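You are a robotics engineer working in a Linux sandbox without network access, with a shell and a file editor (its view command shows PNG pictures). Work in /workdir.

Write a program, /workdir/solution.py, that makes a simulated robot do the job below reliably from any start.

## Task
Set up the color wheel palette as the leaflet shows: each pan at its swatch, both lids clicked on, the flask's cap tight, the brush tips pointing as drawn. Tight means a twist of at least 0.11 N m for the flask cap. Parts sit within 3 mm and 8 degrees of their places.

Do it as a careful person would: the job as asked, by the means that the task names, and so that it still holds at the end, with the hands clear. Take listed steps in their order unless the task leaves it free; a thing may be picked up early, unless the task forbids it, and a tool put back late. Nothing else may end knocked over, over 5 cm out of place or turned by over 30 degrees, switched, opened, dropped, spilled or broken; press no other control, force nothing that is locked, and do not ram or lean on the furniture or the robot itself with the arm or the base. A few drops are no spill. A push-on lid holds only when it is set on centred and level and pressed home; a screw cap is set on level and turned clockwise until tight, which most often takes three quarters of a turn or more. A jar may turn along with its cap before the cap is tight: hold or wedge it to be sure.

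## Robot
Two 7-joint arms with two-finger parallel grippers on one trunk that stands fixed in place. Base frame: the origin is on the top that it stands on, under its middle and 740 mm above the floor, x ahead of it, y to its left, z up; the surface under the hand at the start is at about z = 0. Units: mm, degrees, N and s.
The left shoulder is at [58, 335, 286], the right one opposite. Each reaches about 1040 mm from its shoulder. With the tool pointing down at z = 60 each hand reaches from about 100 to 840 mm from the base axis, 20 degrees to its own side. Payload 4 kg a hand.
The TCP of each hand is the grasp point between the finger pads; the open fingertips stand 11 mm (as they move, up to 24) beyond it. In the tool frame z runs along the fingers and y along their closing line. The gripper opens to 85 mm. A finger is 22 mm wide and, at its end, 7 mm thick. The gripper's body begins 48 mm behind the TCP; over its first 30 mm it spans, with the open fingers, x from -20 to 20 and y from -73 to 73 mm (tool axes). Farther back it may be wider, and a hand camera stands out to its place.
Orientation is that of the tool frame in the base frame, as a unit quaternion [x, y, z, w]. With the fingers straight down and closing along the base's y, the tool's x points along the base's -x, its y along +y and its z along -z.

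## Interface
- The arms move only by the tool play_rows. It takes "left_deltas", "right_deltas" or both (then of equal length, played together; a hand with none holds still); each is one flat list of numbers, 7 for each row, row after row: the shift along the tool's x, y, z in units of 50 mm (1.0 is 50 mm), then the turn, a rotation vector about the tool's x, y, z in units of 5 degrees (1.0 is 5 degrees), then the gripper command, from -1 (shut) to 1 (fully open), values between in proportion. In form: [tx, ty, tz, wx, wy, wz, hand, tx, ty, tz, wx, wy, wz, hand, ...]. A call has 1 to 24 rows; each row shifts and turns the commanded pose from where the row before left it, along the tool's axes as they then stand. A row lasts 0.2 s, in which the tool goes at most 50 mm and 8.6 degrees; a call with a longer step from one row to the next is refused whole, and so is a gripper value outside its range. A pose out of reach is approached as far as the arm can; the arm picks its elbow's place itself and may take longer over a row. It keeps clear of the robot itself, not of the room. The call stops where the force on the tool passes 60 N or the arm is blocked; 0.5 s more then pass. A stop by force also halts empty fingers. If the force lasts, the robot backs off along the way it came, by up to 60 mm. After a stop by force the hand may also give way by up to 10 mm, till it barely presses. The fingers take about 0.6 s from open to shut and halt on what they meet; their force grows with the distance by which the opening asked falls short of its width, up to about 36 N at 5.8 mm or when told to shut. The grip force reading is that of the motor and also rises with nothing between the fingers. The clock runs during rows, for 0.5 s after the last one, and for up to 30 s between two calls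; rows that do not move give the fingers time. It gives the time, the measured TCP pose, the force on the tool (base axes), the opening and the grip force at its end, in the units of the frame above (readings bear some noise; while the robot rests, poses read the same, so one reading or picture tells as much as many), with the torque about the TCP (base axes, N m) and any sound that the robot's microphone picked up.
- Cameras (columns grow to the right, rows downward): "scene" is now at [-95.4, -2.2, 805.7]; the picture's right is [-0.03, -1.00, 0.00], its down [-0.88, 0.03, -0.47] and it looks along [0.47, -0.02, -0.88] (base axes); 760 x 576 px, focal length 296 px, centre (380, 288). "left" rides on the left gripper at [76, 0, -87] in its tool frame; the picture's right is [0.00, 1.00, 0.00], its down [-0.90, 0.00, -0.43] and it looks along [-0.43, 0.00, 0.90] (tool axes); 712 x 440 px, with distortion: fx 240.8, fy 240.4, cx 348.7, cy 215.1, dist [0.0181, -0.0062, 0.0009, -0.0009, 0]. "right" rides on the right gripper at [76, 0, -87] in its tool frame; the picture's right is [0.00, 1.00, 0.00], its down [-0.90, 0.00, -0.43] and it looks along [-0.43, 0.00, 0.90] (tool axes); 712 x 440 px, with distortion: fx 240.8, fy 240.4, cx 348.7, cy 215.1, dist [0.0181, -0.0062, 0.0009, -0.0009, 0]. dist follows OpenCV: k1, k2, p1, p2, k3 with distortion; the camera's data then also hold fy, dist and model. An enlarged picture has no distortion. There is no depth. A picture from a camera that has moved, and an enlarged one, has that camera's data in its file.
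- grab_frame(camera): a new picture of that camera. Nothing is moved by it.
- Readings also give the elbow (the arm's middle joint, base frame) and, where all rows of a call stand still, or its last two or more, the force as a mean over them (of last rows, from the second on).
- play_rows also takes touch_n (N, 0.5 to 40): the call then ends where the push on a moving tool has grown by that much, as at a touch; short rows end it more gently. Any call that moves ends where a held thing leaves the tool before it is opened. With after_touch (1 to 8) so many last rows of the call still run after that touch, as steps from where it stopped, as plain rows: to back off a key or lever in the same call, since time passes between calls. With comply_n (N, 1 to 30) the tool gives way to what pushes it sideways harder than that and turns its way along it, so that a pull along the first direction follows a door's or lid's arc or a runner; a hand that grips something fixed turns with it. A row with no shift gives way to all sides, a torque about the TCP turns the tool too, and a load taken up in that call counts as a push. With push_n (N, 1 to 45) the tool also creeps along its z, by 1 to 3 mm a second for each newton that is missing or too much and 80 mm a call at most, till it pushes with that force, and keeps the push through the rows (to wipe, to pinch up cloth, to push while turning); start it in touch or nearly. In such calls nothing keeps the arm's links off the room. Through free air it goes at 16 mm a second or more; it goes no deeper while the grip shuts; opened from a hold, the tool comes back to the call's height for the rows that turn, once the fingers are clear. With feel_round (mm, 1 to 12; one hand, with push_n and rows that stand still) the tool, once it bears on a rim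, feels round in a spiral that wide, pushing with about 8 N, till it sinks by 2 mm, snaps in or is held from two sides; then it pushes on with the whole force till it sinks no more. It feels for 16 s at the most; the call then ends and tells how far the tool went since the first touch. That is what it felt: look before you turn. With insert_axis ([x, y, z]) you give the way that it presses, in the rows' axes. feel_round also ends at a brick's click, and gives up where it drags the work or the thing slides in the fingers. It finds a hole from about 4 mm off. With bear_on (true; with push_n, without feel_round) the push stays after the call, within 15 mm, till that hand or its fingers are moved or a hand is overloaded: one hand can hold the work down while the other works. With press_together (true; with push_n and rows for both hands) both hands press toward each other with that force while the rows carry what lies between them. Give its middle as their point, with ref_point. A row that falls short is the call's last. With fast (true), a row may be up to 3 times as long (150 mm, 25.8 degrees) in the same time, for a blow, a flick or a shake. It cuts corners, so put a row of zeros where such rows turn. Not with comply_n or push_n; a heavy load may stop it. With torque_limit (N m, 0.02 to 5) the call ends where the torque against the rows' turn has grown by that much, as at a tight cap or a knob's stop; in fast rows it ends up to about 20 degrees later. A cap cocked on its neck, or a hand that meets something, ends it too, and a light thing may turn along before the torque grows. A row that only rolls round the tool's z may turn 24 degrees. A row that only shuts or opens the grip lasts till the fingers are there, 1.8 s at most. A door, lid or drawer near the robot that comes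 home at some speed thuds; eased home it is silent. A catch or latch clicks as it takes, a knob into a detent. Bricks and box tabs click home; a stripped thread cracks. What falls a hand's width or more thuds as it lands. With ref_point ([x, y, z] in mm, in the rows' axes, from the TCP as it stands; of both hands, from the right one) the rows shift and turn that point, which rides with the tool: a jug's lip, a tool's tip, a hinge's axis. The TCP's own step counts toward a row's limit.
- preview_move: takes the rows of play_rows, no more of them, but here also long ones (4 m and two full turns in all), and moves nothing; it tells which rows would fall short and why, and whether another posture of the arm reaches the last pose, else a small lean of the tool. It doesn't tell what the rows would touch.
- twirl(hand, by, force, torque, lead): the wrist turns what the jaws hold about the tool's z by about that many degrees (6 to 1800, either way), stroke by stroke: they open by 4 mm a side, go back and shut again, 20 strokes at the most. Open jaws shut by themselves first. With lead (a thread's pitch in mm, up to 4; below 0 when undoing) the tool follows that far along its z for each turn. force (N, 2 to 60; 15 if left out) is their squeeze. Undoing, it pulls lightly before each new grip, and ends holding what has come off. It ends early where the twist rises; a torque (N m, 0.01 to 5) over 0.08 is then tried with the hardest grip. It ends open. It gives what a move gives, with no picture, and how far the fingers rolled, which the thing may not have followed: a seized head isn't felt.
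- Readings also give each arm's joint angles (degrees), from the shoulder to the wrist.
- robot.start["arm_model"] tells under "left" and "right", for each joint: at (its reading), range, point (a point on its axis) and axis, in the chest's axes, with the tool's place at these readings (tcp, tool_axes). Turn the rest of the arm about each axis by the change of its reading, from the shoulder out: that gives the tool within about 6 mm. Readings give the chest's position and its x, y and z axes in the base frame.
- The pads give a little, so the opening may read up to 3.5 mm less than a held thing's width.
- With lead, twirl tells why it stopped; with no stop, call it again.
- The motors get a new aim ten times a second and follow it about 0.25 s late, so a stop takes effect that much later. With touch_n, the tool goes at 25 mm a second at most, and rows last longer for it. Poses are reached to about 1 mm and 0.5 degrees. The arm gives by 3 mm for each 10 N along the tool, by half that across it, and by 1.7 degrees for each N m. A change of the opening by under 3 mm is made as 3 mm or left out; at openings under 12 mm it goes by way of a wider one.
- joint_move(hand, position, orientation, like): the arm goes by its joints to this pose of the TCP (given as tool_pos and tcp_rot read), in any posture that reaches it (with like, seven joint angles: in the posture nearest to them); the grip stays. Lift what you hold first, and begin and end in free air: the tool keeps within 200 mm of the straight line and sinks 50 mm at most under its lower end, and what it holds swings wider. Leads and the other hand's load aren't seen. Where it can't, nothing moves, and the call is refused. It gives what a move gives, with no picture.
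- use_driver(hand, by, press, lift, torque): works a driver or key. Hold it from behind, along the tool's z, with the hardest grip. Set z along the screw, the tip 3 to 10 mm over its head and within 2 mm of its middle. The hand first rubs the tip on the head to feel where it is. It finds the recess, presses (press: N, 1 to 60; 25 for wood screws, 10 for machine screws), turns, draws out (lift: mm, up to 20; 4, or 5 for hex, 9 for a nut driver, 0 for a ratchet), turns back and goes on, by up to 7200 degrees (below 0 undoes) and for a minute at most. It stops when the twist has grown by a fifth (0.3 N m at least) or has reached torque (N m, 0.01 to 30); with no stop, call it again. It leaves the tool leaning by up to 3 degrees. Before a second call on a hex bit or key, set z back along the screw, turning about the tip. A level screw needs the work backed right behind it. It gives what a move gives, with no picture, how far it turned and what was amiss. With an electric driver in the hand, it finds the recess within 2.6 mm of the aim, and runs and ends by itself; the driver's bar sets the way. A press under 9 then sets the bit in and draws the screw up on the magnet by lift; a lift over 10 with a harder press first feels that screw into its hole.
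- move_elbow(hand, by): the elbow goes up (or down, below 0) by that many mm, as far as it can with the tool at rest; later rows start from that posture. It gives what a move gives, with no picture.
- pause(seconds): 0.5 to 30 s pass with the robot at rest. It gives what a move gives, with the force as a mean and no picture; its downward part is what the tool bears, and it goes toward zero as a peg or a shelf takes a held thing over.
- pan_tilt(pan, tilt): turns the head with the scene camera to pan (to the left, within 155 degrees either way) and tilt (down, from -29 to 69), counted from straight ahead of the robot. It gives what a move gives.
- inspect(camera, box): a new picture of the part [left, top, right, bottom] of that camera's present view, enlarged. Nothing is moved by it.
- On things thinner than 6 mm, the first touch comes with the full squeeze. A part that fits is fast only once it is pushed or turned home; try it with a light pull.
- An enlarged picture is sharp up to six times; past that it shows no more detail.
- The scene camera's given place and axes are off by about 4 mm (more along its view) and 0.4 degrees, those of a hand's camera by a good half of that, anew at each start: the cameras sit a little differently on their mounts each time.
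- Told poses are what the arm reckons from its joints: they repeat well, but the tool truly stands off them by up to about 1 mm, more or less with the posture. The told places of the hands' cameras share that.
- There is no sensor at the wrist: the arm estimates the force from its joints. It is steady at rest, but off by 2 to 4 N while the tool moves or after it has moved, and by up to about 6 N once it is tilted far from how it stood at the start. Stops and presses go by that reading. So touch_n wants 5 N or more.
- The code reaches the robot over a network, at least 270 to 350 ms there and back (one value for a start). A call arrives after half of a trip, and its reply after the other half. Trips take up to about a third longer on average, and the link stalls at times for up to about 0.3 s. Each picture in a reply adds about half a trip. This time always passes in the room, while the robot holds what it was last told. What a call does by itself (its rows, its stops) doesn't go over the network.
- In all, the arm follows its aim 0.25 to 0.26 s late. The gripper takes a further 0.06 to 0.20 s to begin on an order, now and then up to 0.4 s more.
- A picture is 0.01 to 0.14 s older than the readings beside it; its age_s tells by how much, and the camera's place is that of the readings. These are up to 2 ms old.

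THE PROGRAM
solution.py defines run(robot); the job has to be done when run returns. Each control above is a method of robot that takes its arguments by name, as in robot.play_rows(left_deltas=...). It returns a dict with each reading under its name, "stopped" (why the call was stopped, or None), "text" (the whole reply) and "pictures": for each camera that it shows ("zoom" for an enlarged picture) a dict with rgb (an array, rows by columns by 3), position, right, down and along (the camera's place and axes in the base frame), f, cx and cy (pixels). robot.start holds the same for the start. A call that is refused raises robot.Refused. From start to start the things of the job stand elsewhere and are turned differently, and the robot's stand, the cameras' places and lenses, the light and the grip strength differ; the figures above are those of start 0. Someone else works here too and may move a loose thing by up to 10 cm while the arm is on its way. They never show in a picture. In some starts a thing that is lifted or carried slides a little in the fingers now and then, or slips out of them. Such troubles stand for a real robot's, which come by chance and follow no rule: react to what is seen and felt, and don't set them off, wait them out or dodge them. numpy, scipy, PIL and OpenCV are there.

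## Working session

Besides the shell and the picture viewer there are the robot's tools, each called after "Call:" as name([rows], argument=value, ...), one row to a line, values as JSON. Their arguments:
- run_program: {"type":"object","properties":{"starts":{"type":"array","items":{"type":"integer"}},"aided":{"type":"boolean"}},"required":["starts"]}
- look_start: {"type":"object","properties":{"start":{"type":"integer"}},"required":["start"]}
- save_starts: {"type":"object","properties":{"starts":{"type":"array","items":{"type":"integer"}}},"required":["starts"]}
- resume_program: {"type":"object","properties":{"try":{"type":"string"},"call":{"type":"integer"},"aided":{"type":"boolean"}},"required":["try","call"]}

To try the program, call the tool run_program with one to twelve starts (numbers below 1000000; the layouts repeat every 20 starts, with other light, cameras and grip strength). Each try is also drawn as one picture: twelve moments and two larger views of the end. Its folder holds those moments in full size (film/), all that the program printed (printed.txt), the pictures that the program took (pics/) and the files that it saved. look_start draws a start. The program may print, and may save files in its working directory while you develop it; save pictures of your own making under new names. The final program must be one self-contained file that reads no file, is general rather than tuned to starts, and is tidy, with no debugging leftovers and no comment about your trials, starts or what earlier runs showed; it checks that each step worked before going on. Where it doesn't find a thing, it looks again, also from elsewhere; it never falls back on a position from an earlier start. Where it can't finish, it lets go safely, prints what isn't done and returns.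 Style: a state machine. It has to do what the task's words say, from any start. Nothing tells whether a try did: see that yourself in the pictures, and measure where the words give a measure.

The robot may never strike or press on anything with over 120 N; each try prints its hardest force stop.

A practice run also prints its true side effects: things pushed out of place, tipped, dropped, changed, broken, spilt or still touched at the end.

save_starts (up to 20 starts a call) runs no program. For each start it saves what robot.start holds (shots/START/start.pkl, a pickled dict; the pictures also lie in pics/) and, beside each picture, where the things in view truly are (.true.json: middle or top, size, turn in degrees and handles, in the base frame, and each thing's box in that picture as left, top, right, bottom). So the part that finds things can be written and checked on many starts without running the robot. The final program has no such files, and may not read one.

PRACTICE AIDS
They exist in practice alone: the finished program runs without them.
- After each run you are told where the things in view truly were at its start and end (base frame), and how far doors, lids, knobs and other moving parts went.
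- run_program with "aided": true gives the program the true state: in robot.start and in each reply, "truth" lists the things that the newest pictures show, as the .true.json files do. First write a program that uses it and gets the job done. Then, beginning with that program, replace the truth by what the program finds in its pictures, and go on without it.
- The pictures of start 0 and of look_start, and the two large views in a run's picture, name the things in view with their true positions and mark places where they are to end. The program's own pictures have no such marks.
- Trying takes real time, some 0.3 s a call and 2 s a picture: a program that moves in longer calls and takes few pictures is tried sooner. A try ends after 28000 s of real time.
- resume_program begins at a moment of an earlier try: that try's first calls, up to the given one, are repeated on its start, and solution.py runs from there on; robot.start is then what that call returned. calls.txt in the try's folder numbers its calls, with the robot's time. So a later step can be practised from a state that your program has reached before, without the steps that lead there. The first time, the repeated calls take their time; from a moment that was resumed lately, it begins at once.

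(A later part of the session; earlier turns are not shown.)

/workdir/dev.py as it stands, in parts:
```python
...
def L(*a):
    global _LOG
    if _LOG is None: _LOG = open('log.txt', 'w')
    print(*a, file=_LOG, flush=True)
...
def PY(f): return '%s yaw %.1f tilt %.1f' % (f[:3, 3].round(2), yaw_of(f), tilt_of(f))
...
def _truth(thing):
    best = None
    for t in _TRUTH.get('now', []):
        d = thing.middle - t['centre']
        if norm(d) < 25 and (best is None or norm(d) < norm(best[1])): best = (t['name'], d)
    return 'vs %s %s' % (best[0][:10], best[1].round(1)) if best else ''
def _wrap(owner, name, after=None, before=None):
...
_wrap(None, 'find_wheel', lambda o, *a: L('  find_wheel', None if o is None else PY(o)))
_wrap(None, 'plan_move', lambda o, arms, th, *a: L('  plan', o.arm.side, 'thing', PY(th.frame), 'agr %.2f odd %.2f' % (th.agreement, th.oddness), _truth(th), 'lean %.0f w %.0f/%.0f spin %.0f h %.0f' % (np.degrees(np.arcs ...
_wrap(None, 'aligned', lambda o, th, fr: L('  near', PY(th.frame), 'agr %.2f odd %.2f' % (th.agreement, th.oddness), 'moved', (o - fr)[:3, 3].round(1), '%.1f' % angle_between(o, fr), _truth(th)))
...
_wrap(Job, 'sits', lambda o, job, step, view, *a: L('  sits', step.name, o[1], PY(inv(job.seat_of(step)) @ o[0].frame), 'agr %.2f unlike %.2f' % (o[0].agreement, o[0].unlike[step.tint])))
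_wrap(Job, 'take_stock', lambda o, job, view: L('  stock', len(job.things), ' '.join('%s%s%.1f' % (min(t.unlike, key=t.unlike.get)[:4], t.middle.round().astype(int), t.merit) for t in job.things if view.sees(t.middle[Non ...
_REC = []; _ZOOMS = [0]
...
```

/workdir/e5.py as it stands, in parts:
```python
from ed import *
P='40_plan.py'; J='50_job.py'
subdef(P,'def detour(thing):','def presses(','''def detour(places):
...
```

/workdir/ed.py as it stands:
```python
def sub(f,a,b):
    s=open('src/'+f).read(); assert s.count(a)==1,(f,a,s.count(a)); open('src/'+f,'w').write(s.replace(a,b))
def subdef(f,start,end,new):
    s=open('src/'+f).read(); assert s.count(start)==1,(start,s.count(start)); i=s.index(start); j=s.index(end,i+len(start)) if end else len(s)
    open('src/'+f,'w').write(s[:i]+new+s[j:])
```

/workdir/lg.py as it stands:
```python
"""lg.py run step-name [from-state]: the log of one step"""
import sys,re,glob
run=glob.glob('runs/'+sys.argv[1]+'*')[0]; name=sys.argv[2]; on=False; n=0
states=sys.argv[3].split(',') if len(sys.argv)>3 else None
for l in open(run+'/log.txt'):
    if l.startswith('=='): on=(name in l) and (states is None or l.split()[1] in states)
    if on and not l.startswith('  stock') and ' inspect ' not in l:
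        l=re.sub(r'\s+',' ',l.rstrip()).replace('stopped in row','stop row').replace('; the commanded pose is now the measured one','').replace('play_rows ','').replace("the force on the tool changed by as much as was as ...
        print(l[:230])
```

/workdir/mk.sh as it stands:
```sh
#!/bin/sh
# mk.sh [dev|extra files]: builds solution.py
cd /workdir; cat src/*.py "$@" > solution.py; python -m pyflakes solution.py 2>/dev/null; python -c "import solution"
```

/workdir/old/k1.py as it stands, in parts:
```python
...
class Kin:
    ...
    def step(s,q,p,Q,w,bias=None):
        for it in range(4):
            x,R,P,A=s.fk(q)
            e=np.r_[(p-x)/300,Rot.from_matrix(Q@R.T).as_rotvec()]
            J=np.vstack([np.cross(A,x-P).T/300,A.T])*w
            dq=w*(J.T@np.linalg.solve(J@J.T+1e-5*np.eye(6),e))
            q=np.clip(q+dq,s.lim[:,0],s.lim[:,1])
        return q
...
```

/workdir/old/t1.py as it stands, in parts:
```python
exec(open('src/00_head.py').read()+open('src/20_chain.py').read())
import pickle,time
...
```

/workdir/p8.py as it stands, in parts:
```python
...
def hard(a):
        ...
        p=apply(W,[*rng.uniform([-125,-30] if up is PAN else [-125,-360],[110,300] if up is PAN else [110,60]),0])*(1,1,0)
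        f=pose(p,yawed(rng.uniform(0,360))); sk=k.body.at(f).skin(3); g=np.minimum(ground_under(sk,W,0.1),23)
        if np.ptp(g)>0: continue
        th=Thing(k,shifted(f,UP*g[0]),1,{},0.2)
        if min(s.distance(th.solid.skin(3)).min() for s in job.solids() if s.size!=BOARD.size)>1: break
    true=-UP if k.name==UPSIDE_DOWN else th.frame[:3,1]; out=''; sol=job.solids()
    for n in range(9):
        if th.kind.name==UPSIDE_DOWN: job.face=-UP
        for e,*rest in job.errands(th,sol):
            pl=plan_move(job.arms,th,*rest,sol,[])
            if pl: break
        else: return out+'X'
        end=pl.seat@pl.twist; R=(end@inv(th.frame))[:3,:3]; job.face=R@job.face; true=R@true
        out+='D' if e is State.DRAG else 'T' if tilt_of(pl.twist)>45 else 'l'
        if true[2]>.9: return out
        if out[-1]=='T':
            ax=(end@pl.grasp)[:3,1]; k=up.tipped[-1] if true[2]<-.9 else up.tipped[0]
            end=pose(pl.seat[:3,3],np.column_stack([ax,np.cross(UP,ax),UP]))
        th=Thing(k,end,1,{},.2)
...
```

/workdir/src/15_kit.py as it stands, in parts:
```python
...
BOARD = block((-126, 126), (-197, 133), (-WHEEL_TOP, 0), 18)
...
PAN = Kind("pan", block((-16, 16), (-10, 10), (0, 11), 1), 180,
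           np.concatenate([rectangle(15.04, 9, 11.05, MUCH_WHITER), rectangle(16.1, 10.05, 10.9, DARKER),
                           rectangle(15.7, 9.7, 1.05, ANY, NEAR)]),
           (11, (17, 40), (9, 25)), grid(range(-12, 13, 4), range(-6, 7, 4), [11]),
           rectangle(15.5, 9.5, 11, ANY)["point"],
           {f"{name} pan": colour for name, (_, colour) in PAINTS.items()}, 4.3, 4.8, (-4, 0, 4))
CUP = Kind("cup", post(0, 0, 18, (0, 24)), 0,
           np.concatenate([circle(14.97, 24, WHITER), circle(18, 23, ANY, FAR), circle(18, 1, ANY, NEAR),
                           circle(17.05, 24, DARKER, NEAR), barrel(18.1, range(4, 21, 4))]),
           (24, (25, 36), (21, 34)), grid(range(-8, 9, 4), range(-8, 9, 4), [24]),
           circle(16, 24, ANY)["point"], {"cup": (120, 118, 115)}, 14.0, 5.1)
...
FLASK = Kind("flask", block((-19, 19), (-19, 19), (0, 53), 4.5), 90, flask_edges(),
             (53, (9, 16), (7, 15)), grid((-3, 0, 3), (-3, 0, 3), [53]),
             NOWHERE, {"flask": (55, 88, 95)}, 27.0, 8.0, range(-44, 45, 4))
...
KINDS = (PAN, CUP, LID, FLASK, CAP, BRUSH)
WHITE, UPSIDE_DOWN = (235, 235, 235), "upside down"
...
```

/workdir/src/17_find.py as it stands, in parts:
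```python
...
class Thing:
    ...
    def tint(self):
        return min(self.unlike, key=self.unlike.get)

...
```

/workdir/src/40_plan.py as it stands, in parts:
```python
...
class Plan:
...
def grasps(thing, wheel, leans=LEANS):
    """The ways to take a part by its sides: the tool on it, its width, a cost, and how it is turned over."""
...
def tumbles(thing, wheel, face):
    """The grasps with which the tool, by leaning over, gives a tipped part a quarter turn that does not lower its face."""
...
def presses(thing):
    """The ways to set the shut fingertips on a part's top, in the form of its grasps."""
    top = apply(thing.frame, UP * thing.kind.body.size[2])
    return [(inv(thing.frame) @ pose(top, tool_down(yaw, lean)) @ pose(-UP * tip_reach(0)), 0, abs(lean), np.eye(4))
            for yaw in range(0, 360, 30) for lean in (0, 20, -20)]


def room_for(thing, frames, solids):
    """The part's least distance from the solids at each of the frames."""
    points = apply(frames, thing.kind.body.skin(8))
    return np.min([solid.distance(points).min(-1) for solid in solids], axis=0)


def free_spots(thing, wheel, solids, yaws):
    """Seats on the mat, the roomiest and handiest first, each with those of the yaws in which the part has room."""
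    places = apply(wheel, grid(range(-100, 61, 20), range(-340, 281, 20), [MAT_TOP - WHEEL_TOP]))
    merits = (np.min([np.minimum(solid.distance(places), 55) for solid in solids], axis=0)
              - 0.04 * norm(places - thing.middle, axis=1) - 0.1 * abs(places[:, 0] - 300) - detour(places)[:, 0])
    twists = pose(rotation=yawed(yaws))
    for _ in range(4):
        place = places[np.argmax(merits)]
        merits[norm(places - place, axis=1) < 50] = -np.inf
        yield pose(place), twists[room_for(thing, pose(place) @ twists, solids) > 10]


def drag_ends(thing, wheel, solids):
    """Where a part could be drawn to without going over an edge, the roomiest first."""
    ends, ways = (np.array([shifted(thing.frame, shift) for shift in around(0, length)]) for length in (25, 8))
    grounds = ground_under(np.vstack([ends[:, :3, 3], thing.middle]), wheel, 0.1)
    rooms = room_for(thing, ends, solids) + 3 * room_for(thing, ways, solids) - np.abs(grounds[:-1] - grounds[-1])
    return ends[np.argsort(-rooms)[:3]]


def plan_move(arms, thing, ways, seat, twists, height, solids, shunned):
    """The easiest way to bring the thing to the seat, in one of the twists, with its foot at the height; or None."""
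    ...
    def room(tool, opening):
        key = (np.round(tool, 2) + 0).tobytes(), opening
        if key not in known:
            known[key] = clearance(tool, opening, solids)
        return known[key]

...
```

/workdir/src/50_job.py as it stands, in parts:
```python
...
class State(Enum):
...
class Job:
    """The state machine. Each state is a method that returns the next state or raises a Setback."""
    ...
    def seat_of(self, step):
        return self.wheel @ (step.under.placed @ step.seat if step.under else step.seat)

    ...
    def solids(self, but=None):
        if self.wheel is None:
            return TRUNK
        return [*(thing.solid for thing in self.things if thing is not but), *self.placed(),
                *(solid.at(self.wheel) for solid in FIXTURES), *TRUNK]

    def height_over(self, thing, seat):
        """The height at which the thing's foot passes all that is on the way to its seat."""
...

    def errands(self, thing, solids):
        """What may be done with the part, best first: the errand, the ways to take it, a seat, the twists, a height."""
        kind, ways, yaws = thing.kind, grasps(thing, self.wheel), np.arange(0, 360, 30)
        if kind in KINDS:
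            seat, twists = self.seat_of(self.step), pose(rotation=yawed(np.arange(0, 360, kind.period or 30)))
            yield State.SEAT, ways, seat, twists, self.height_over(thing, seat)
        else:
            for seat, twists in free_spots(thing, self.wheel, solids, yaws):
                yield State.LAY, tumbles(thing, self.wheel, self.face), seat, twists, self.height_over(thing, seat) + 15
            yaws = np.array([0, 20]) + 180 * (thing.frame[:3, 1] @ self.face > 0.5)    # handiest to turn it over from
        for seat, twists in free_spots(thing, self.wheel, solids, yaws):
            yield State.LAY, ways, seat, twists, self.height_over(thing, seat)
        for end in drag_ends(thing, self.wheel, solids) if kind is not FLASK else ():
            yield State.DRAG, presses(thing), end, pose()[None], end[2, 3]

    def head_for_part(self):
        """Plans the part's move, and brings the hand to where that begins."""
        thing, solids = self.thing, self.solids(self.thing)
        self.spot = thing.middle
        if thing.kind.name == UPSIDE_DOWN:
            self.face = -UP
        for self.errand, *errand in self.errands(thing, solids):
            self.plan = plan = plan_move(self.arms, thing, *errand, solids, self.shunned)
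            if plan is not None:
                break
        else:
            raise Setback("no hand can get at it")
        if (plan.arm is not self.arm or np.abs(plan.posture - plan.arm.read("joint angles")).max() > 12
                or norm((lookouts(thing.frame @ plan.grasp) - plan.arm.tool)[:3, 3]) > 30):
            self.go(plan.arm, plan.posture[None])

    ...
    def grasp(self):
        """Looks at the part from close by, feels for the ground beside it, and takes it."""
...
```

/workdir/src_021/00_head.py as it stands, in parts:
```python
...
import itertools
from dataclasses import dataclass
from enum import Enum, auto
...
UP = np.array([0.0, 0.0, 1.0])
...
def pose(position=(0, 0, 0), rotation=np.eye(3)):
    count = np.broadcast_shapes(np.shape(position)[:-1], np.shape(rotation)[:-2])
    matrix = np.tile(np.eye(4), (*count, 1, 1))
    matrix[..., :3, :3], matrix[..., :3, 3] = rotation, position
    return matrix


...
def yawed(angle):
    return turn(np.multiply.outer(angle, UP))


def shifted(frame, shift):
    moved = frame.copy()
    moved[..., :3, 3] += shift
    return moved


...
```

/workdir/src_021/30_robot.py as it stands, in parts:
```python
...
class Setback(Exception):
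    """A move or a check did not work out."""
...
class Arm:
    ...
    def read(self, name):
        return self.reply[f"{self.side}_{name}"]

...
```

```bash
cd /workdir && cat > e6.py <<'E'
from ed import *
P='40_plan.py'; J='50_job.py'
sub(P,'''def free_spots(thing, wheel, solids, yaws):
    """Seats on the mat, the roomiest and handiest first, each with those of the yaws in which the part has room."""''','''def free_spots(thing, wheel, solids):
    """Seats on the mat, the roomiest and handiest first, each with the twists in which the part has room there."""''')
sub(P,'''    twists = pose(rotation=yawed(yaws))
''','''    twists = pose(rotation=yawed(np.arange(0, 360, 30)))
''')
subdef(J,'    def errands(self','    def head_for_part','''    def errands(self, thing, solids):
        """What may be done with the part, best first: each an errand with its plan, or with None if it cannot be."""
        def plan(part, ways, seat, twists, height):
            return plan_move(self.arms, part, ways, seat, twists, height, solids, self.shunned)

        def turn_over(frame, seat, twists):
            part, face = replace(thing, frame=frame), (frame @ inv(thing.frame))[:3, :3] @ self.face
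            return plan(part, tumbles(part, self.wheel, face), seat, twists, self.height_over(part, seat) + 15)

        kind, ways = thing.kind, grasps(thing, self.wheel)
        if kind in KINDS:
            seat, twists = self.seat_of(self.step), pose(rotation=yawed(np.arange(0, 360, kind.period or 30)))
            yield State.SEAT, plan(thing, ways, seat, twists, self.height_over(thing, seat))
        spots = list(free_spots(thing, self.wheel, solids))
        for seat, twists in () if kind in KINDS else spots:
            yield State.LAY, turn_over(thing.frame, seat, twists)
        for seat, twists in spots:
            handy = np.array([twist for twist in twists if kind in KINDS or turn_over(seat @ twist, seat, twists)])
            yield State.LAY, plan(thing, ways, seat, handy, self.height_over(thing, seat))
        for end in () if kind is FLASK else drag_ends(thing, self.wheel, solids):
            yield State.DRAG, plan(thing, presses(thing), end, pose()[None], end[2, 3])

''')
sub(J,'''        thing, solids = self.thing, self.solids(self.thing)
        self.spot = thing.middle
        if thing.kind.name == UPSIDE_DOWN:
            self.face = -UP
        for self.errand, *errand in self.errands(thing, solids):
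            self.plan = plan = plan_move(self.arms, thing, *errand, solids, self.shunned)
            if plan is not None:
                break
        else:
            raise Setback("no hand can get at it")
''','''        thing = self.thing
        self.spot, self.face = thing.middle, -UP if thing.kind.name == UPSIDE_DOWN else self.face
        errand, plan = next((each for each in self.errands(thing, self.solids(thing)) if each[1]), (None, None))
        if plan is None:
            raise Setback("no hand can get at it")
        self.errand, self.plan = errand, plan
''')
sub('00_head.py','from dataclasses import dataclass','from dataclasses import dataclass, replace')
s=open('p8.py').read().replace('''        for e,*rest in job.errands(th,sol):
            pl=plan_move(job.arms,th,*rest,sol,[])
''','''        job.shunned=[]
        for e,pl in job.errands(th,sol):
'''); open('p8.py','w').write(s)
E
python e6.py; ./mk.sh; time OMP_NUM_THREADS=1 python p8.py 160 pan cup
```

```text
pan [('T', 36), ('lTT', 24), ('TTT', 22), ('TT', 19), ('lTlT', 17), ('TlT', 15), ('TTlT', 12), ('lTTT', 3), ('lT', 2), ('DlTlT', 2), ('TlTlT', 2), ('TDDDDDDDD?', 1), ('DTTT', 1), ('DTlT', 1), ('TDDDlDDDD?', 1), ('DlTT', 1), ('TDDDDDTDD?', 1)]
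cup [('TT', 45), ('TlT', 35), ('T', 32), ('TTT', 23), ('lT', 9), ('lTTT', 9), ('TTlT', 6), ('lTTlT', 1)]
real	3m4.155s
user	5m42.883s
sys	0m7.275s
```

```bash
cd /workdir && python - <<'E'
s=open('dev.py').read()
a=s.index("_wrap(None, 'plan_move'"); b=s.index('\n',a)
s=s[:a]+'''def _planned(_, job):
    o, th = job.plan, job.thing
    L('  plan', job.errand.name, o.arm.side, th.kind.name, PY(th.frame), 'agr %.2f odd %.2f' % (th.agreement, th.oddness), _truth(th), 'lean %.0f w %.0f/%.0f spin %.0f h %.0f' % (np.degrees(np.arcsin(o.grasp[2, 0])), o.width, o.opening, o.spin, o.height), 'q', o.posture.round(), '' if job.errand is State.SEAT else 'to %s face %s' % (PY(o.seat @ o.twist), job.face.round(1)))
_wrap(Job, 'head_for_part', _planned)'''+s[b:]
s=s.replace("min(t.unlike, key=t.unlike.get)[:4]","(t.tint[:4] if t.kind in KINDS else t.tint[-4:].upper())")
open('dev.py','w').write(s)
E
cat > inj2.py <<'E'


# ================= dev: deliberate tipping and wedging (never part of the final file)
_DONE = set(); _errands = Job.errands
def _mischief(self, thing, solids):
    name = self.step.name; n = self.steps.index(self.step)
    if name not in _DONE and thing.kind in (PAN, CUP):
        if thing.kind is PAN and n % 3 == 2:
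            for x in (-60, 0, 60):
                for yaw in (30, 150):
                    seat = self.wheel @ pose([x, 133 + 16.7 + 1.0, -17], yawed(yaw))
                    if room_for(thing, seat[None], [s for s in solids if s.size != BOARD.size]) > 3:
                        for dy in (0, 1.5, 3):
                            yield State.LAY, plan_move(self.arms, thing, grasps(thing, self.wheel), shifted(seat, [0, dy, 21]), pose()[None], 55, solids, [])
        for seat, twists in free_spots(thing, self.wheel, solids):
            yield State.LAY, plan_move(self.arms, thing, tumbles(thing, self.wheel, np.zeros(3)), seat, twists, self.height_over(thing, seat) + 15, solids, [])
    yield from _errands(self, thing, solids)
Job.errands = _mischief
_wrap(Job, 'lay', before=lambda job: _DONE.add(job.step.name))
_choose = Job.choose
def _short(self):
    for s in self.steps[6:12] + self.steps[14:]: s.setbacks = 99
    o = _choose(self)
    return State.END if o is State.INSPECT else o
Job.choose = _short
E
./mk.sh dev.py inj2.py
```

```text
(no output)
```

Call:
run_program(starts=[70,71], aided=true)

```text
start 70: the program ran to its end; ended at 1259 s after 576 calls; force stops 0; side effects: none; picture: runs/022_start70/film.png
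truly, at the start (base frame, mm): lemon whole pan middle [252.0, 197.0, 12.0], turned 4.0 degrees; ochre whole pan middle [190.0, 197.0, 12.0], turned 3.0 degrees; orange whole pan middle [376.0, 197.0, 12.0], turned -3.0 degrees; scarlet whole pan middle [376.0, 145.0, 12.0], turned -6.0 degrees; rose whole pan middle [327.0, 123.0, 12.0], turned 10.0 degrees; violet whole pan middle [243.0, 329.0, 6.0], turned -64.0 degrees; ultramarine whole pan middle [314.0, 197.0, 12.0], turned 0.0 degrees; turquoise whole pan middle [190.0, 145.0, 12.0], turned 5.0 degrees; sap green whole pan middle [252.0, 145.0, 12.0], turned 0.0 degrees; umber whole pan middle [168.0, 286.0, 10.0], turned 119.0 degrees; gray whole pan middle [376.0, 249.0, 12.0], turned 1.0 degrees; black whole pan middle [314.0, 249.0, 12.0], turned 2.0 degrees; dipper cup middle [208.0, -282.0, 18.0], turned -21.0 degrees; square water flask middle [348.0, -254.0, 33.0], turned -174.0 degrees; red travel brush middle [395.0, -303.0, 23.0], turned -157.0 degrees; green travel brush middle [435.0, -306.0, 23.0], turned -95.0 degrees
truly, at the end (base frame, mm): lemon whole pan middle [378.0, -27.0, 29.0], turned 1.0 degrees; ochre whole pan middle [366.0, -72.0, 29.0], turned 150.0 degrees; orange whole pan middle [334.0, -103.0, 29.0], turned 119.0 degrees; scarlet whole pan middle [290.0, -115.0, 29.0], turned -90.0 degrees; rose whole pan middle [327.0, 123.0, 12.0], turned 10.0 degrees; violet whole pan middle [243.0, 329.0, 6.0], turned -64.0 degrees; ultramarine whole pan middle [203.0, -27.0, 29.0], turned -179.0 degrees; turquoise whole pan middle [214.0, 18.0, 29.0], turned -29.0 degrees; sap green whole pan middle [252.0, 146.0, 12.0], turned 0.0 degrees; umber whole pan middle [168.0, 286.0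, 10.0], turned 119.0 degrees; gray whole pan middle [376.0, 249.0, 12.0], turned 1.0 degrees; black whole pan middle [314.0, 249.0, 12.0], turned 2.0 degrees; dipper cup middle [290.0, 19.0, 35.0], turned -40.0 degrees; dipper cup middle [290.0, -73.0, 35.0], turned 89.0 degrees; square water flask middle [348.0, -254.0, 33.0], turned -174.0 degrees; red travel brush middle [395.0, -303.0, 23.0], turned -157.0 degrees
scarlet pan, lay: it is laid aside
scarlet pan, lay: it is turned over or laid aside
orange pan, lay: it is laid aside
orange pan, lay: it is turned over or laid aside
orange pan, lay: it is turned over or laid aside
ochre pan, grasp: it is not where it was seen
ochre pan, lay: it is laid aside
lemon pan, lay: it is laid aside
lemon pan, lay: it is turned over or laid aside
turquoise pan, lay: it is laid aside
turquoise pan, lay: it is turned over or laid aside
ultramarine pan, lay: it is laid aside
left cup, lay: it is laid aside
left cup, lay: it is turned over or laid aside
right cup, lay: it is laid aside
right cup, lay: it is turned over or laid aside
Not done: violet pan, rose pan, black pan, gray pan, umber pan, sap green pan, left cup's lid, right cup's lid, flask, flask's cap, green brush, red brush.

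start 71: the program ran to its end; ended at 1049 s after 507 calls; force stops 0; side effects: none; picture: runs/022_start71/film.png
truly, at the start (base frame, mm): lemon whole pan middle [302.0, 347.0, 12.0], turned 4.0 degrees; ochre whole pan middle [240.0, 347.0, 12.0], turned 3.0 degrees; orange whole pan middle [450.0, 336.0, 12.0], turned -141.0 degrees; scarlet whole pan middle [418.0, 287.0, 12.0], turned 108.0 degrees; rose whole pan middle [364.0, 295.0, 12.0], turned 0.0 degrees; violet whole pan middle [315.0, 424.0, 12.0], turned 17.0 degrees; ultramarine whole pan middle [364.0, 347.0, 12.0], turned 0.0 degrees; turquoise whole pan middle [240.0, 295.0, 12.0], turned 5.0 degrees; sap green whole pan middle [302.0, 295.0, 12.0], turned 0.0 degrees; umber whole pan middle [255.0, 440.0, 9.0], turned 133.0 degrees; gray whole pan middle [426.0, 399.0, 12.0], turned 1.0 degrees; black whole pan middle [364.0, 399.0, 12.0], turned 2.0 degrees; dipper cup middle [298.0, -289.0, 12.0], turned -85.0 degrees; dipper cup middle [158.0, -223.0, 12.0], turned 118.0 degrees; square water flask middle [398.0, -120.0, 33.0], turned 168.0 degrees; red travel brush middle [445.0, -153.0, 23.0], turned -159.0 degrees
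truly, at the end (base frame, mm): lemon whole pan middle [428.0, 123.0, 29.0], turned 180.0 degrees; ochre whole pan middle [416.0, 80.0, 29.0], turned 150.0 degrees; orange whole pan middle [385.0, 47.0, 29.0], turned -60.0 degrees; scarlet whole pan middle [340.0, 35.0, 29.0], turned 90.0 degrees; rose whole pan middle [364.0, 295.0, 12.0], turned 0.0 degrees; violet whole pan middle [315.0, 424.0, 12.0], turned 17.0 degrees; ultramarine whole pan middle [252.0, 122.0, 29.0], turned -180.0 degrees; turquoise whole pan middle [264.0, 167.0, 29.0], turned 150.0 degrees; sap green whole pan middle [303.0, 297.0, 12.0], turned 0.0 degrees; umber whole pan middle [255.0, 440.0, 9.0], turned 133.0 degrees; gray whole pan middle [426.0, 399.0, 12.0], turned 1.0 degrees; black whole pan middle [364.0, 399.0, 12.0], turned 2.0 degrees; dipper cup middle [340.0, 170.0, 35.0], turned -86.0 degrees; dipper cup middle [341.0, 77.0, 35.0], turned 99.0 degrees; square water flask middle [398.0, -120.0, 33.0], turned 168.0 degrees; red travel brush middle [445.0, -153.0, 23.0], turned -159.0 degrees
orange pan, lay: it is laid aside
orange pan, approach: there is no clear way for the arm
orange pan, approach: there is no clear way for the arm
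orange pan, lay: it is turned over or laid aside
ochre pan, lay: it is laid aside
lemon pan, lay: it is laid aside
lemon pan, lay: it is turned over or laid aside
turquoise pan, lay: it is laid aside
turquoise pan, lay: it is turned over or laid aside
turquoise pan, lay: it is turned over or laid aside
turquoise pan, lay: it is turned over or laid aside
turquoise pan, lay: it is turned over or laid aside
ultramarine pan, lay: it is laid aside
left cup, lay: it is laid aside
right cup, lay: it is turned over or laid aside
Not done: violet pan, rose pan, black pan, gray pan, umber pan, sap green pan, left cup's lid, right cup's lid, flask, flask's cap, green brush, red brush.
```

```bash
cd /workdir && for s in 70 71; do grep -E "^  (plan LAY|plan DRAG|near)|SETBACK|== (SEARCH|LAY)" runs/022_start$s/log.txt | awk '/plan/{p=$0; next} /near/{if(p!=""){print p; print $0}; p=""; next} /SEARCH/{next} /LAY/{next} {print}' | sed 's/  */ /g; s/ q \[[^]]*\]//; s/ odd [0-9.]*//' | grep -v "SETBACK LAY" | cut -c1-210; done | head -70
```

```text
 plan LAY left pan [376.78 145.47 5.92] yaw 174.2 tilt 0.0 agr 0.99 vs scarlet wh [ 0.8 0.5 -0.6] lean 55 w 32/46 spin 6 h 64 to [250.81 258.73 16. ] yaw 180.0 tilt 90.0 face [0. 0. 0.]
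 near [376.86 145.98 5.56] yaw 174.1 tilt 0.0 agr 1.00 moved [ 0.1 0.5 -0.4] 0.0 vs scarlet wh [ 0.9 1. -0.9]
 plan LAY left on its side [250.65 254.76 5.82] yaw 179.7 tilt 0.0 agr 0.93 vs scarlet wh [ 0.7 -0.2 -0.2] lean -35 w 32/46 spin -60 h 64 to [242.15 248.23 11.5 ] yaw 120.0 tilt 90.0 face [0. 0. 0.]
 near [250.66 255.81 5.8 ] yaw 179.5 tilt 0.0 agr 0.95 moved [ 0. 1. -0.] 0.1 vs scarlet wh [ 0.7 0.8 -0.2]
 plan LAY right pan [376.13 196.86 5.85] yaw 177.3 tilt 0.0 agr 1.00 vs orange who [ 0.1 -0.1 -0.6] lean -35 w 32/46 spin -117 h 64 to [244.88 255.73 15.6 ] yaw 60.0 tilt 90.0 face [0. 0. 0.]
 near [376.33 197.13 5.7 ] yaw 177.3 tilt 0.0 agr 1.00 moved [ 0.2 0.3 -0.2] 0.0 vs orange who [ 0.3 0.1 -0.8]
 plan LAY left on its side [251.01 253.42 6.06] yaw 59.9 tilt 0.0 agr 0.92 vs orange who [1. 1.4 0.1] lean 30 w 11/25 spin -30 h 50 to [249.64 252.98 5.6 ] yaw 30.0 tilt 0.0 face [0. 0. 0.]
 near [250.81 253.61 6.04] yaw 59.7 tilt 0.0 agr 0.98 moved [-0.2 0.2 -0. ] 0.2 vs orange who [0.8 1.6 0. ]
 plan LAY left on its side [248.48 253.26 5.78] yaw 30.4 tilt 0.0 agr 0.91 vs orange who [ 0.5 0.3 -0.2] lean -35 w 32/46 spin -120 h 64 to [239.64 252.98 11.1 ] yaw -90.0 tilt 90.0 face [0. 0. 0.]
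 near [248.65 253.82 5.63] yaw 30.4 tilt 0.0 agr 0.94 moved [ 0.2 0.6 -0.2] 0.0 vs orange who [ 0.6 0.8 -0.4]
!! SETBACK GRASP it is not where it was seen
 plan LAY left pan [214. 259.06 5.83] yaw 2.2 tilt 0.0 agr 1.00 vs ochre whol [ 1. 0.1 -0.7] lean 30 w 32/46 spin 148 h 55 to [230.32 123.77 26.73] yaw 150.1 tilt 0.1 face [0. 0. 0.]
 near [213.27 258.69 5.78] yaw 2.4 tilt 0.0 agr 1.00 moved [-0.7 -0.4 -0. ] 0.2 vs ochre whol [ 0.3 -0.3 -0.7]
 plan LAY right pan [252.42 196.96 5.86] yaw 3.9 tilt 0.0 agr 1.00 vs lemon whol [ 0.4 -0. -0.6] lean -35 w 32/46 spin -124 h 64 to [225.78 216.17 15.71] yaw -120.0 tilt 90.0 face [0. 0. 0.]
 near [252.4 197.34 5.79] yaw 3.8 tilt 0.1 agr 1.00 moved [-0. 0.4 -0.1] 0.1 vs lemon whol [ 0.4 0.3 -0.7]
 plan LAY right on its side [233.13 213.35 5.79] yaw 61.3 tilt 0.0 agr 0.96 vs lemon whol [ 2.1 -0.7 -0.2] lean -35 w 32/46 spin 29 h 64 to [240.54 213.42 11.21] yaw 90.0 tilt 90.0 face [0. 0. 0.]
 near [233.47 213.64 5.28] yaw 60.4 tilt 0.0 agr 0.92 moved [ 0.3 0.3 -0.5] 0.9 vs lemon whol [ 2.5 -0.4 -0.7]
 plan LAY right pan [187.36 145.05 5.79] yaw 3.8 tilt 0.0 agr 1.00 vs turquoise [ 0.4 0. -0.7] lean -35 w 32/46 spin -124 h 64 to [226.16 215.85 15.84] yaw -120.0 tilt 90.0 face [0. 0. 0.]
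 near [187.46 145.67 5.69] yaw 3.8 tilt 0.0 agr 1.00 moved [ 0.1 0.6 -0.1] 0.0 vs turquoise [ 0.5 0.7 -0.8]
 plan LAY right on its side [235.49 212.8 5.69] yaw 59.9 tilt 0.0 agr 0.97 vs turquoise [ 1.5 -0.2 -0.3] lean -35 w 32/46 spin 30 h 64 to [240.92 213.1 11.34] yaw 90.0 tilt 90.0 face [0. 0. 0.]
 near [235.05 213.05 5.35] yaw 59.5 tilt 0.0 agr 0.92 moved [-0.4 0.2 -0.3] 0.4 vs turquoise [ 1.1 0. -0.7]
 plan LAY left pan [314.73 197.13 5.78] yaw 179.7 tilt 0.0 agr 1.00 vs ultramarin [ 0.7 0.1 -0.7] lean -0 w 20/34 spin -30 h 55 to [230.63 123.94 26.73] yaw 150.1 tilt 0.0 face [0. 0. 0.]
 near [314.83 197.23 5.83] yaw 179.9 tilt 0.0 agr 1.00 moved [0.1 0.1 0.1] 0.1 vs ultramarin [ 0.8 0.2 -0.7]
 plan LAY left pan [231.07 122.91 5.8 ] yaw 150.4 tilt 0.0 agr 1.00 vs ultramarin [ 0.1 -0.1 -0.7] lean 50 w 32/40 spin -0 h 50 to [250.4 213.29 5.77] yaw 150.0 tilt 0.0 face [0. 0. 0.]
 near [231.64 123.68 5.57] yaw 150.5 tilt 0.0 agr 1.00 moved [ 0.2 0.5 -0.3] 0.1 vs ultramarin [ 0.6 0.7 -0.9]
 plan LAY right cup [ 209.04 -281.84 5.79] yaw 142.0 tilt 0.0 agr 0.90 vs dipper cup [ 1. 0.2 -0.2] lean 55 w 36/50 spin -52 h 64 to [ 311.47 -358.87 23.82] yaw 90.0 tilt 90.0 face [0. 0. 0.]
 near [ 209.03 -281.71 5.59] yaw 140.8 tilt 0.0 agr 0.96 moved [-0. 0.1 -0.2] 0.0 vs dipper cup [ 1. 0.3 -0.4]
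 plan LAY right on its side [ 310.77 -344.61 6.27] yaw -179.0 tilt 0.1 agr 0.93 vs dipper cup [0.8 2.4 0.3] lean -35 w 36/50 spin 29 h 69 to [ 282.47 -331.33 17.83] yaw -150.0 tilt 90.0 face [0. 0. 0.]
 near [ 310.93 -344.5 6.16] yaw -179.3 tilt 0.1 agr 0.93 moved [ 0.2 0.1 -0.1] 0.3 vs dipper cup [0.9 2.5 0.2]
 plan LAY right cup [ 151.77 -438.98 -0.18] yaw 15.9 tilt 0.0 agr 0.87 vs dipper cup [ 0.8 0. -0.2] lean -35 w 36/50 spin 104 h 64 to [ 284.01 -336.22 23.52] yaw 120.0 tilt 90.0 face [0. 0. 0.]
 near [ 151.5 -438.93 -0.05] yaw 17.6 tilt 0.1 agr 0.83 moved [-0.3 0.1 0.1] 0.1 vs dipper cup [ 0.5 0.1 -0.1]
 plan LAY right on its side [ 292.11 -347.97 6.1 ] yaw 29.6 tilt 0.0 agr 0.87 vs dipper cup [ 1.1 -1. 0.1] lean 55 w 36/50 spin -90 h 69 to [ 274.42 -355.61 17.52] yaw -60.0 tilt 90.0 face [0. 0. 0.]
 near [ 291.65 -347.95 6.12] yaw 29.6 tilt 0.0 agr 0.90 moved [-0.5 0. 0. ] 0.1 vs dipper cup [ 0.6 -0.9 0.1]
 plan LAY left pan [450.13 334.65 5.95] yaw 39.2 tilt 0.0 agr 1.00 vs orange who [ 0.1 -1.3 -0.5] lean 55 w 32/46 spin -129 h 64 to [ 244.63 -157.39 15.83] yaw -90.0 tilt 90.0 face [0. 0. 0.]
 near [449.8 334.77 5.89] yaw 39.4 tilt 0.0 agr 1.00 moved [-0.3 0.1 -0.1] 0.1 vs orange who [-0.2 -1.2 -0.6]
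!! SETBACK APPROACH there is no clear way for the arm
!! SETBACK APPROACH there is no clear way for the arm
 plan LAY left on its side [ 244.09 -158.49 5.92] yaw 92.4 tilt 0.0 agr 0.91 vs orange who [-0.9 -0.5 -0.1] lean 55 w 32/46 spin -32 h 64 to [ 230.47 -152.39 11.33] yaw 60.0 tilt 90.0 face [0. 0. 0.]
 near [ 244.4 -158.48 5.73] yaw 89.8 tilt 0.1 agr 0.93 moved [ 0.3 0. -0.2] 2.6 vs orange who [-0.6 -0.5 -0.3]
 plan LAY left pan [239.29 346.3 5.94] yaw 3.3 tilt 0.0 agr 1.00 vs ochre whol [-0.7 -0.7 -0.6] lean 40 w 32/46 spin 147 h 55 to [278.61 272.76 26.29] yaw 150.2 tilt 0.2 face [0. 0. 0.]
 near [239.33 346.2 5.85] yaw 3.3 tilt 0.0 agr 1.00 moved [ 0. -0.1 -0.1] 0.0 vs ochre whol [-0.7 -0.8 -0.7]
 plan LAY left pan [301.22 346.36 6.01] yaw 3.6 tilt 0.0 agr 1.00 vs lemon whol [-0.8 -0.6 -0.5] lean -35 w 32/46 spin -4 h 64 to [259.91 356.47 15.35] yaw 0.0 tilt 90.0 face [0. 0. 0.]
 near [301.48 346.57 6.04] yaw 3.8 tilt 0.0 agr 1.00 moved [0.3 0.2 0. ] 0.2 vs lemon whol [-0.5 -0.4 -0.5]
 plan LAY left on its side [260.04 361.21 5.97] yaw -0.3 tilt 0.0 agr 0.92 vs lemon whol [ 0. -0.8 -0. ] lean 55 w 32/46 spin -120 h 64 to [ 248.03 -163.01 11.97] yaw -120.0 tilt 90.0 face [0. 0. 0.]
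 near [259.91 361.41 5.78] yaw 0.5 tilt 0.0 agr 0.91 moved [-0.1 0.2 -0.2] 0.8 vs lemon whol [-0.1 -0.6 -0.2]
 plan LAY left pan [238.61 293.36 5.89] yaw 4.6 tilt 0.0 agr 1.00 vs turquoise [-0.4 -1.6 -0.6] lean 55 w 32/46 spin -125 h 64 to [ 245.41 -161.25 15.6 ] yaw -120.0 tilt 90.0 face [0. 0. 0.]
 near [239.01 293.87 5.74] yaw 4.6 tilt 0.0 agr 1.00 moved [ 0.4 0.5 -0.1] 0.1 vs turquoise [ 0. -1.1 -0.8]
 plan LAY right on its side [ 242.92 -159.48 5.95] yaw 58.8 tilt 0.0 agr 0.86 vs turquoise [-0.1 -1.5 -0.1] lean 55 w 32/46 spin -29 h 64 to [ 245.65 -167.16 11.1 ] yaw 30.0 tilt 90.0 face [0. 0. 0.]
 near [ 242.72 -159.42 5.79] yaw 59.7 tilt 0.0 agr 0.85 moved [-0.2 0.1 -0.2] 0.9 vs turquoise [-0.3 -1.4 -0.2]
 plan LAY right upside down [ 240.24 -160.1 5.67] yaw 30.4 tilt 0.0 agr 0.97 vs turquoise [-0.8 -0.1 -0.8] lean -35 w 32/46 spin 30 h 64 to [ 235.88 -155.75 15.6 ] yaw 60.0 tilt 90.0 face [-0. -0. -1.]
 near [ 239.69 -159.94 5.65] yaw 30.1 tilt 0.0 agr 0.96 moved [-0.5 0.2 -0. ] 0.3 vs turquoise [-1.3 0.1 -0.8]
 plan LAY right on its side [ 240.39 -159.56 6.02] yaw 59.2 tilt 0.0 agr 0.96 vs turquoise [ 0.4 -1.6 0. ] lean 10 w 11/25 spin -29 h 50 to [ 240.65 -158.5 5.6 ] yaw 30.0 tilt 0.0 face [-0.9 0.5 0. ]
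 near [ 240.65 -159.06 6.04] yaw 59.1 tilt 0.0 agr 0.91 moved [0.3 0.5 0. ] 0.0 vs turquoise [ 0.7 -1.1 0. ]
 plan LAY right on its side [ 239.89 -158.1 5.91] yaw 29.6 tilt 0.0 agr 0.93 vs turquoise [-1.1 0.9 -0.1] lean -35 w 32/46 spin 30 h 64 to [ 231.99 -153.5 11.1 ] yaw 60.0 tilt 90.0 face [-0.5 0.9 -0. ]
 near [ 239.91 -158.17 5.28] yaw 30.5 tilt 0.0 agr 0.93 moved [ 0. -0.1 -0.6] 0.9 vs turquoise [-1.1 0.8 -0.7]
 plan LAY left pan [363.94 345.98 5.84] yaw 179.8 tilt 0.0 agr 1.00 vs ultramarin [-0.1 -1. -0.7] lean 10 w 20/34 spin -30 h 55 to [279.16 272.96 26.54] yaw 150.2 tilt 0.0 face [0. 0. 0.]
 near [363.99 345.99 5.72] yaw 179.7 tilt 0.0 agr 1.00 moved [ 0.1 0. -0.1] 0.0 vs ultramarin [-0. -1. -0.8]
 plan LAY right cup [ 157.27 -224.47 -0.06] yaw 5.0 tilt 0.1 agr 0.86 vs dipper cup [-0.7 -1.5 -0.1] lean 55 w 36/50 spin -65 h 64 to [ 244.28 -168.17 24.25] yaw -60.0 tilt 90.0 face [0. 0. 0.]
 near [ 157.6 -224.27 -0.21] yaw 6.7 tilt 0.0 agr 1.00 moved [ 0.3 0.2 -0.1] 0.0 vs dipper cup [-0.4 -1.3 -0.2]
 plan LAY right on its side [ 237.45 -156.63 6.39] yaw 29.5 tilt 0.1 agr 0.94 vs dipper cup [-1.6 1.4 0.4] lean -35 w 36/50 spin 31 h 69 to [ 224.52 -148.84 18.03] yaw 60.0 tilt 90.0 face [0. 0. 0.]
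 near [ 239.75 -155.52 6.26] yaw 29.8 tilt 8.0 agr 0.92 moved [ 2.3 1.1 -0.1] 8.0 vs dipper cup [-1.6 1.6 0.1]
```

```bash
cd /workdir && python lg.py 022_start71 "turquoise" LAY,CARRY | head -30;  python lg.py 022_start71 "orange" APPROACH | head -20
```

```text
== CARRY turquoise pan (real 332 cpu 52)
 #254 l n5 p[237.8, 313.3, 89.8] F[2.5, -0.4, 0.4] w32.1 t529
 #255 l n24 p[226.4, -79.6, 93.6] F[-0.8, 1.7, -0.7] w32.1 t534
 #256 l n4 p[225.3, -147.7, 94.3] F[0.2, 0.6, -0.8] w32.1 t536
== LAY turquoise pan (real 339 cpu 52)
 #257 l n24 {'touch_n': 7.0} p[225.8, -147.8, 34.0] F[1.3, 0.6, 1.6] w32.1 t541 stop row 23 (left hand): TOUCH
 #258 l n1 p[225.8, -147.8, 34.0] F[1.2, 0.8, 0.9] w39.6 t543
!! SETBACK LAY it is laid aside
 #259 l n4 p[225.4, -147.2, 158.8] F[-0.5, 1.1, 0.3] w39.6 t545
 #260 l n1 p[225.8, -147.4, 158.5] F[-0.8, 1.3, 0.4] w84.8 t546
== CARRY turquoise pan (real 368 cpu 58)
 #280 r n5 p[258.6, -168.9, 92.4] F[1.7, -3.7, -1.9] w31.6 t585
 #281 r n15 p[232.3, -144.1, 90.5] F[-0.1, -0.7, -0.4] w31.6 t590
== LAY turquoise pan (real 372 cpu 58)
 #282 r n24 {'touch_n': 7.0} p[232.1, -144.4, 31.5] F[1.0, 0.1, 1.5] w31.6 t595 stop row 22 (right hand): TOUCH
 #283 r n1 p[232.2, -144.8, 31.5] F[1.2, -0.5, 0.7] w39.2 t596
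!! SETBACK LAY it is turned over or laid aside
 #284 r n4 p[232.7, -144.6, 158.8] F[1.4, 0.2, 0.3] w39.2 t598
 #285 r n1 p[232.5, -144.7, 158.1] F[1.7, 0.3, 0.4] w85.3 t599
== CARRY turquoise pan (real 403 cpu 63)
 #304 r n5 p[231.6, -147.0, 91.1] F[0.5, -1.6, 0.2] w31.6 t646
 #305 r n16 p[257.9, -168.2, 88.4] F[0.9, -1.2, 2.0] w31.6 t650
== LAY turquoise pan (real 407 cpu 63)
 #306 r n24 {'touch_n': 7.0} p[257.8, -168.3, 32.1] F[0.1, -3.7, 2.5] w31.6 t655 stop row 22 (right hand): TOUCH
 #307 r n1 p[258.1, -168.4, 31.8] F[0.4, -3.7, 0.7] w39.2 t657
!! SETBACK LAY it is turned over or laid aside
 #308 r n4 p[258.3, -168.0, 154.0] F[1.3, -2.1, -1.0] w39.2 t658
 #309 r n1 p[258.2, -167.6, 153.6] F[1.3, -2.7, -0.6] w85.3 t660
== CARRY turquoise pan (real 432 cpu 69)
 #328 r n4 p[243.1, -156.6, 80.0] F[0.1, -0.1, 0.0] w10.8 t693
== APPROACH orange pan (real 66 cpu 14)
 #42 l n3 p[339.2, 35.4, 164.2] F[0.3, 0.6, -0.5] w27.6 t98
 #43 l n1 p[339.3, 35.2, 163.5] F[0.5, 1.1, -0.6] w85.3 t100
 #44 joint_move l n0 p[316.5, 496.6, 163.8] F[1.2, 0.0, -0.8] w85.3 t106
 plan LAY left pan [449.23 335.08 5.9 ] yaw 39.3 tilt 0.0 agr 0.99 odd 0.03 vs orange who [-0.8 -0.9 -0.6] lean 55 w 32/46 spin -129 h 64 q [-119. 91. -100. 118. 42. 65. 57.] to [ 244.63 -157.39 15.83] yaw -90.0 tilt 90.0 face [0.
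 plan LAY left pan [450.13 334.65 5.95] yaw 39.2 tilt 0.0 agr 1.00 odd 0.03 vs orange who [ 0.1 -1.3 -0.5] lean 55 w 32/46 spin -129 h 64 q [-118. 91. -100. 118. 42. 65. 57.] to [ 244.63 -157.39 15.83] yaw -90.0 tilt 90.0 face [0.
== APPROACH orange pan (real 101 cpu 21)
 #69 joint_move REFUSED it found no way there; nothing moved
 #70 l n3 p[299.9, -49.5, 300.5] F[-0.4, 0.0, -1.0] w84.8 t157
 #71 joint_move REFUSED it found no way there; nothing moved
!! SETBACK APPROACH there is no clear way for the arm
== APPROACH orange pan (real 119 cpu 26)
 #82 joint_move REFUSED it found no way there; nothing moved
 #83 l n3 p[299.7, -50.6, 300.1] F[1.0, -0.2, 0.0] w84.8 t183
 #84 joint_move REFUSED it found no way there; nothing moved
!! SETBACK APPROACH there is no clear way for the arm
== APPROACH orange pan (real 134 cpu 31)
 #95 joint_move l n0 p[54.8, -160.4, 164.4] F[-0.5, 0.9, 1.0] w84.8 t212
 plan LAY left on its side [ 242.27 -159.37 2.99] yaw 89.6 tilt 3.2 agr 0.95 odd 0.04 vs orange who [-2.2 -1.5 -3. ] lean 55 w 32/46 spin -29 h 64 q [ 97. 55. -38. 82. 65. 100. -150.] to [ 230.47 -152.39 11.33] yaw 60.0 tilt 90.0 
 plan LAY left on its side [ 244.09 -158.49 5.92] yaw 92.4 tilt 0.0 agr 0.91 odd 0.03 vs orange who [-0.9 -0.5 -0.1] lean 55 w 32/46 spin -32 h 64 q [ 100. 59. -37. 76. 66. 106. -151.] to [ 230.47 -152.39 11.33] yaw 60.0 tilt 90.0
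```

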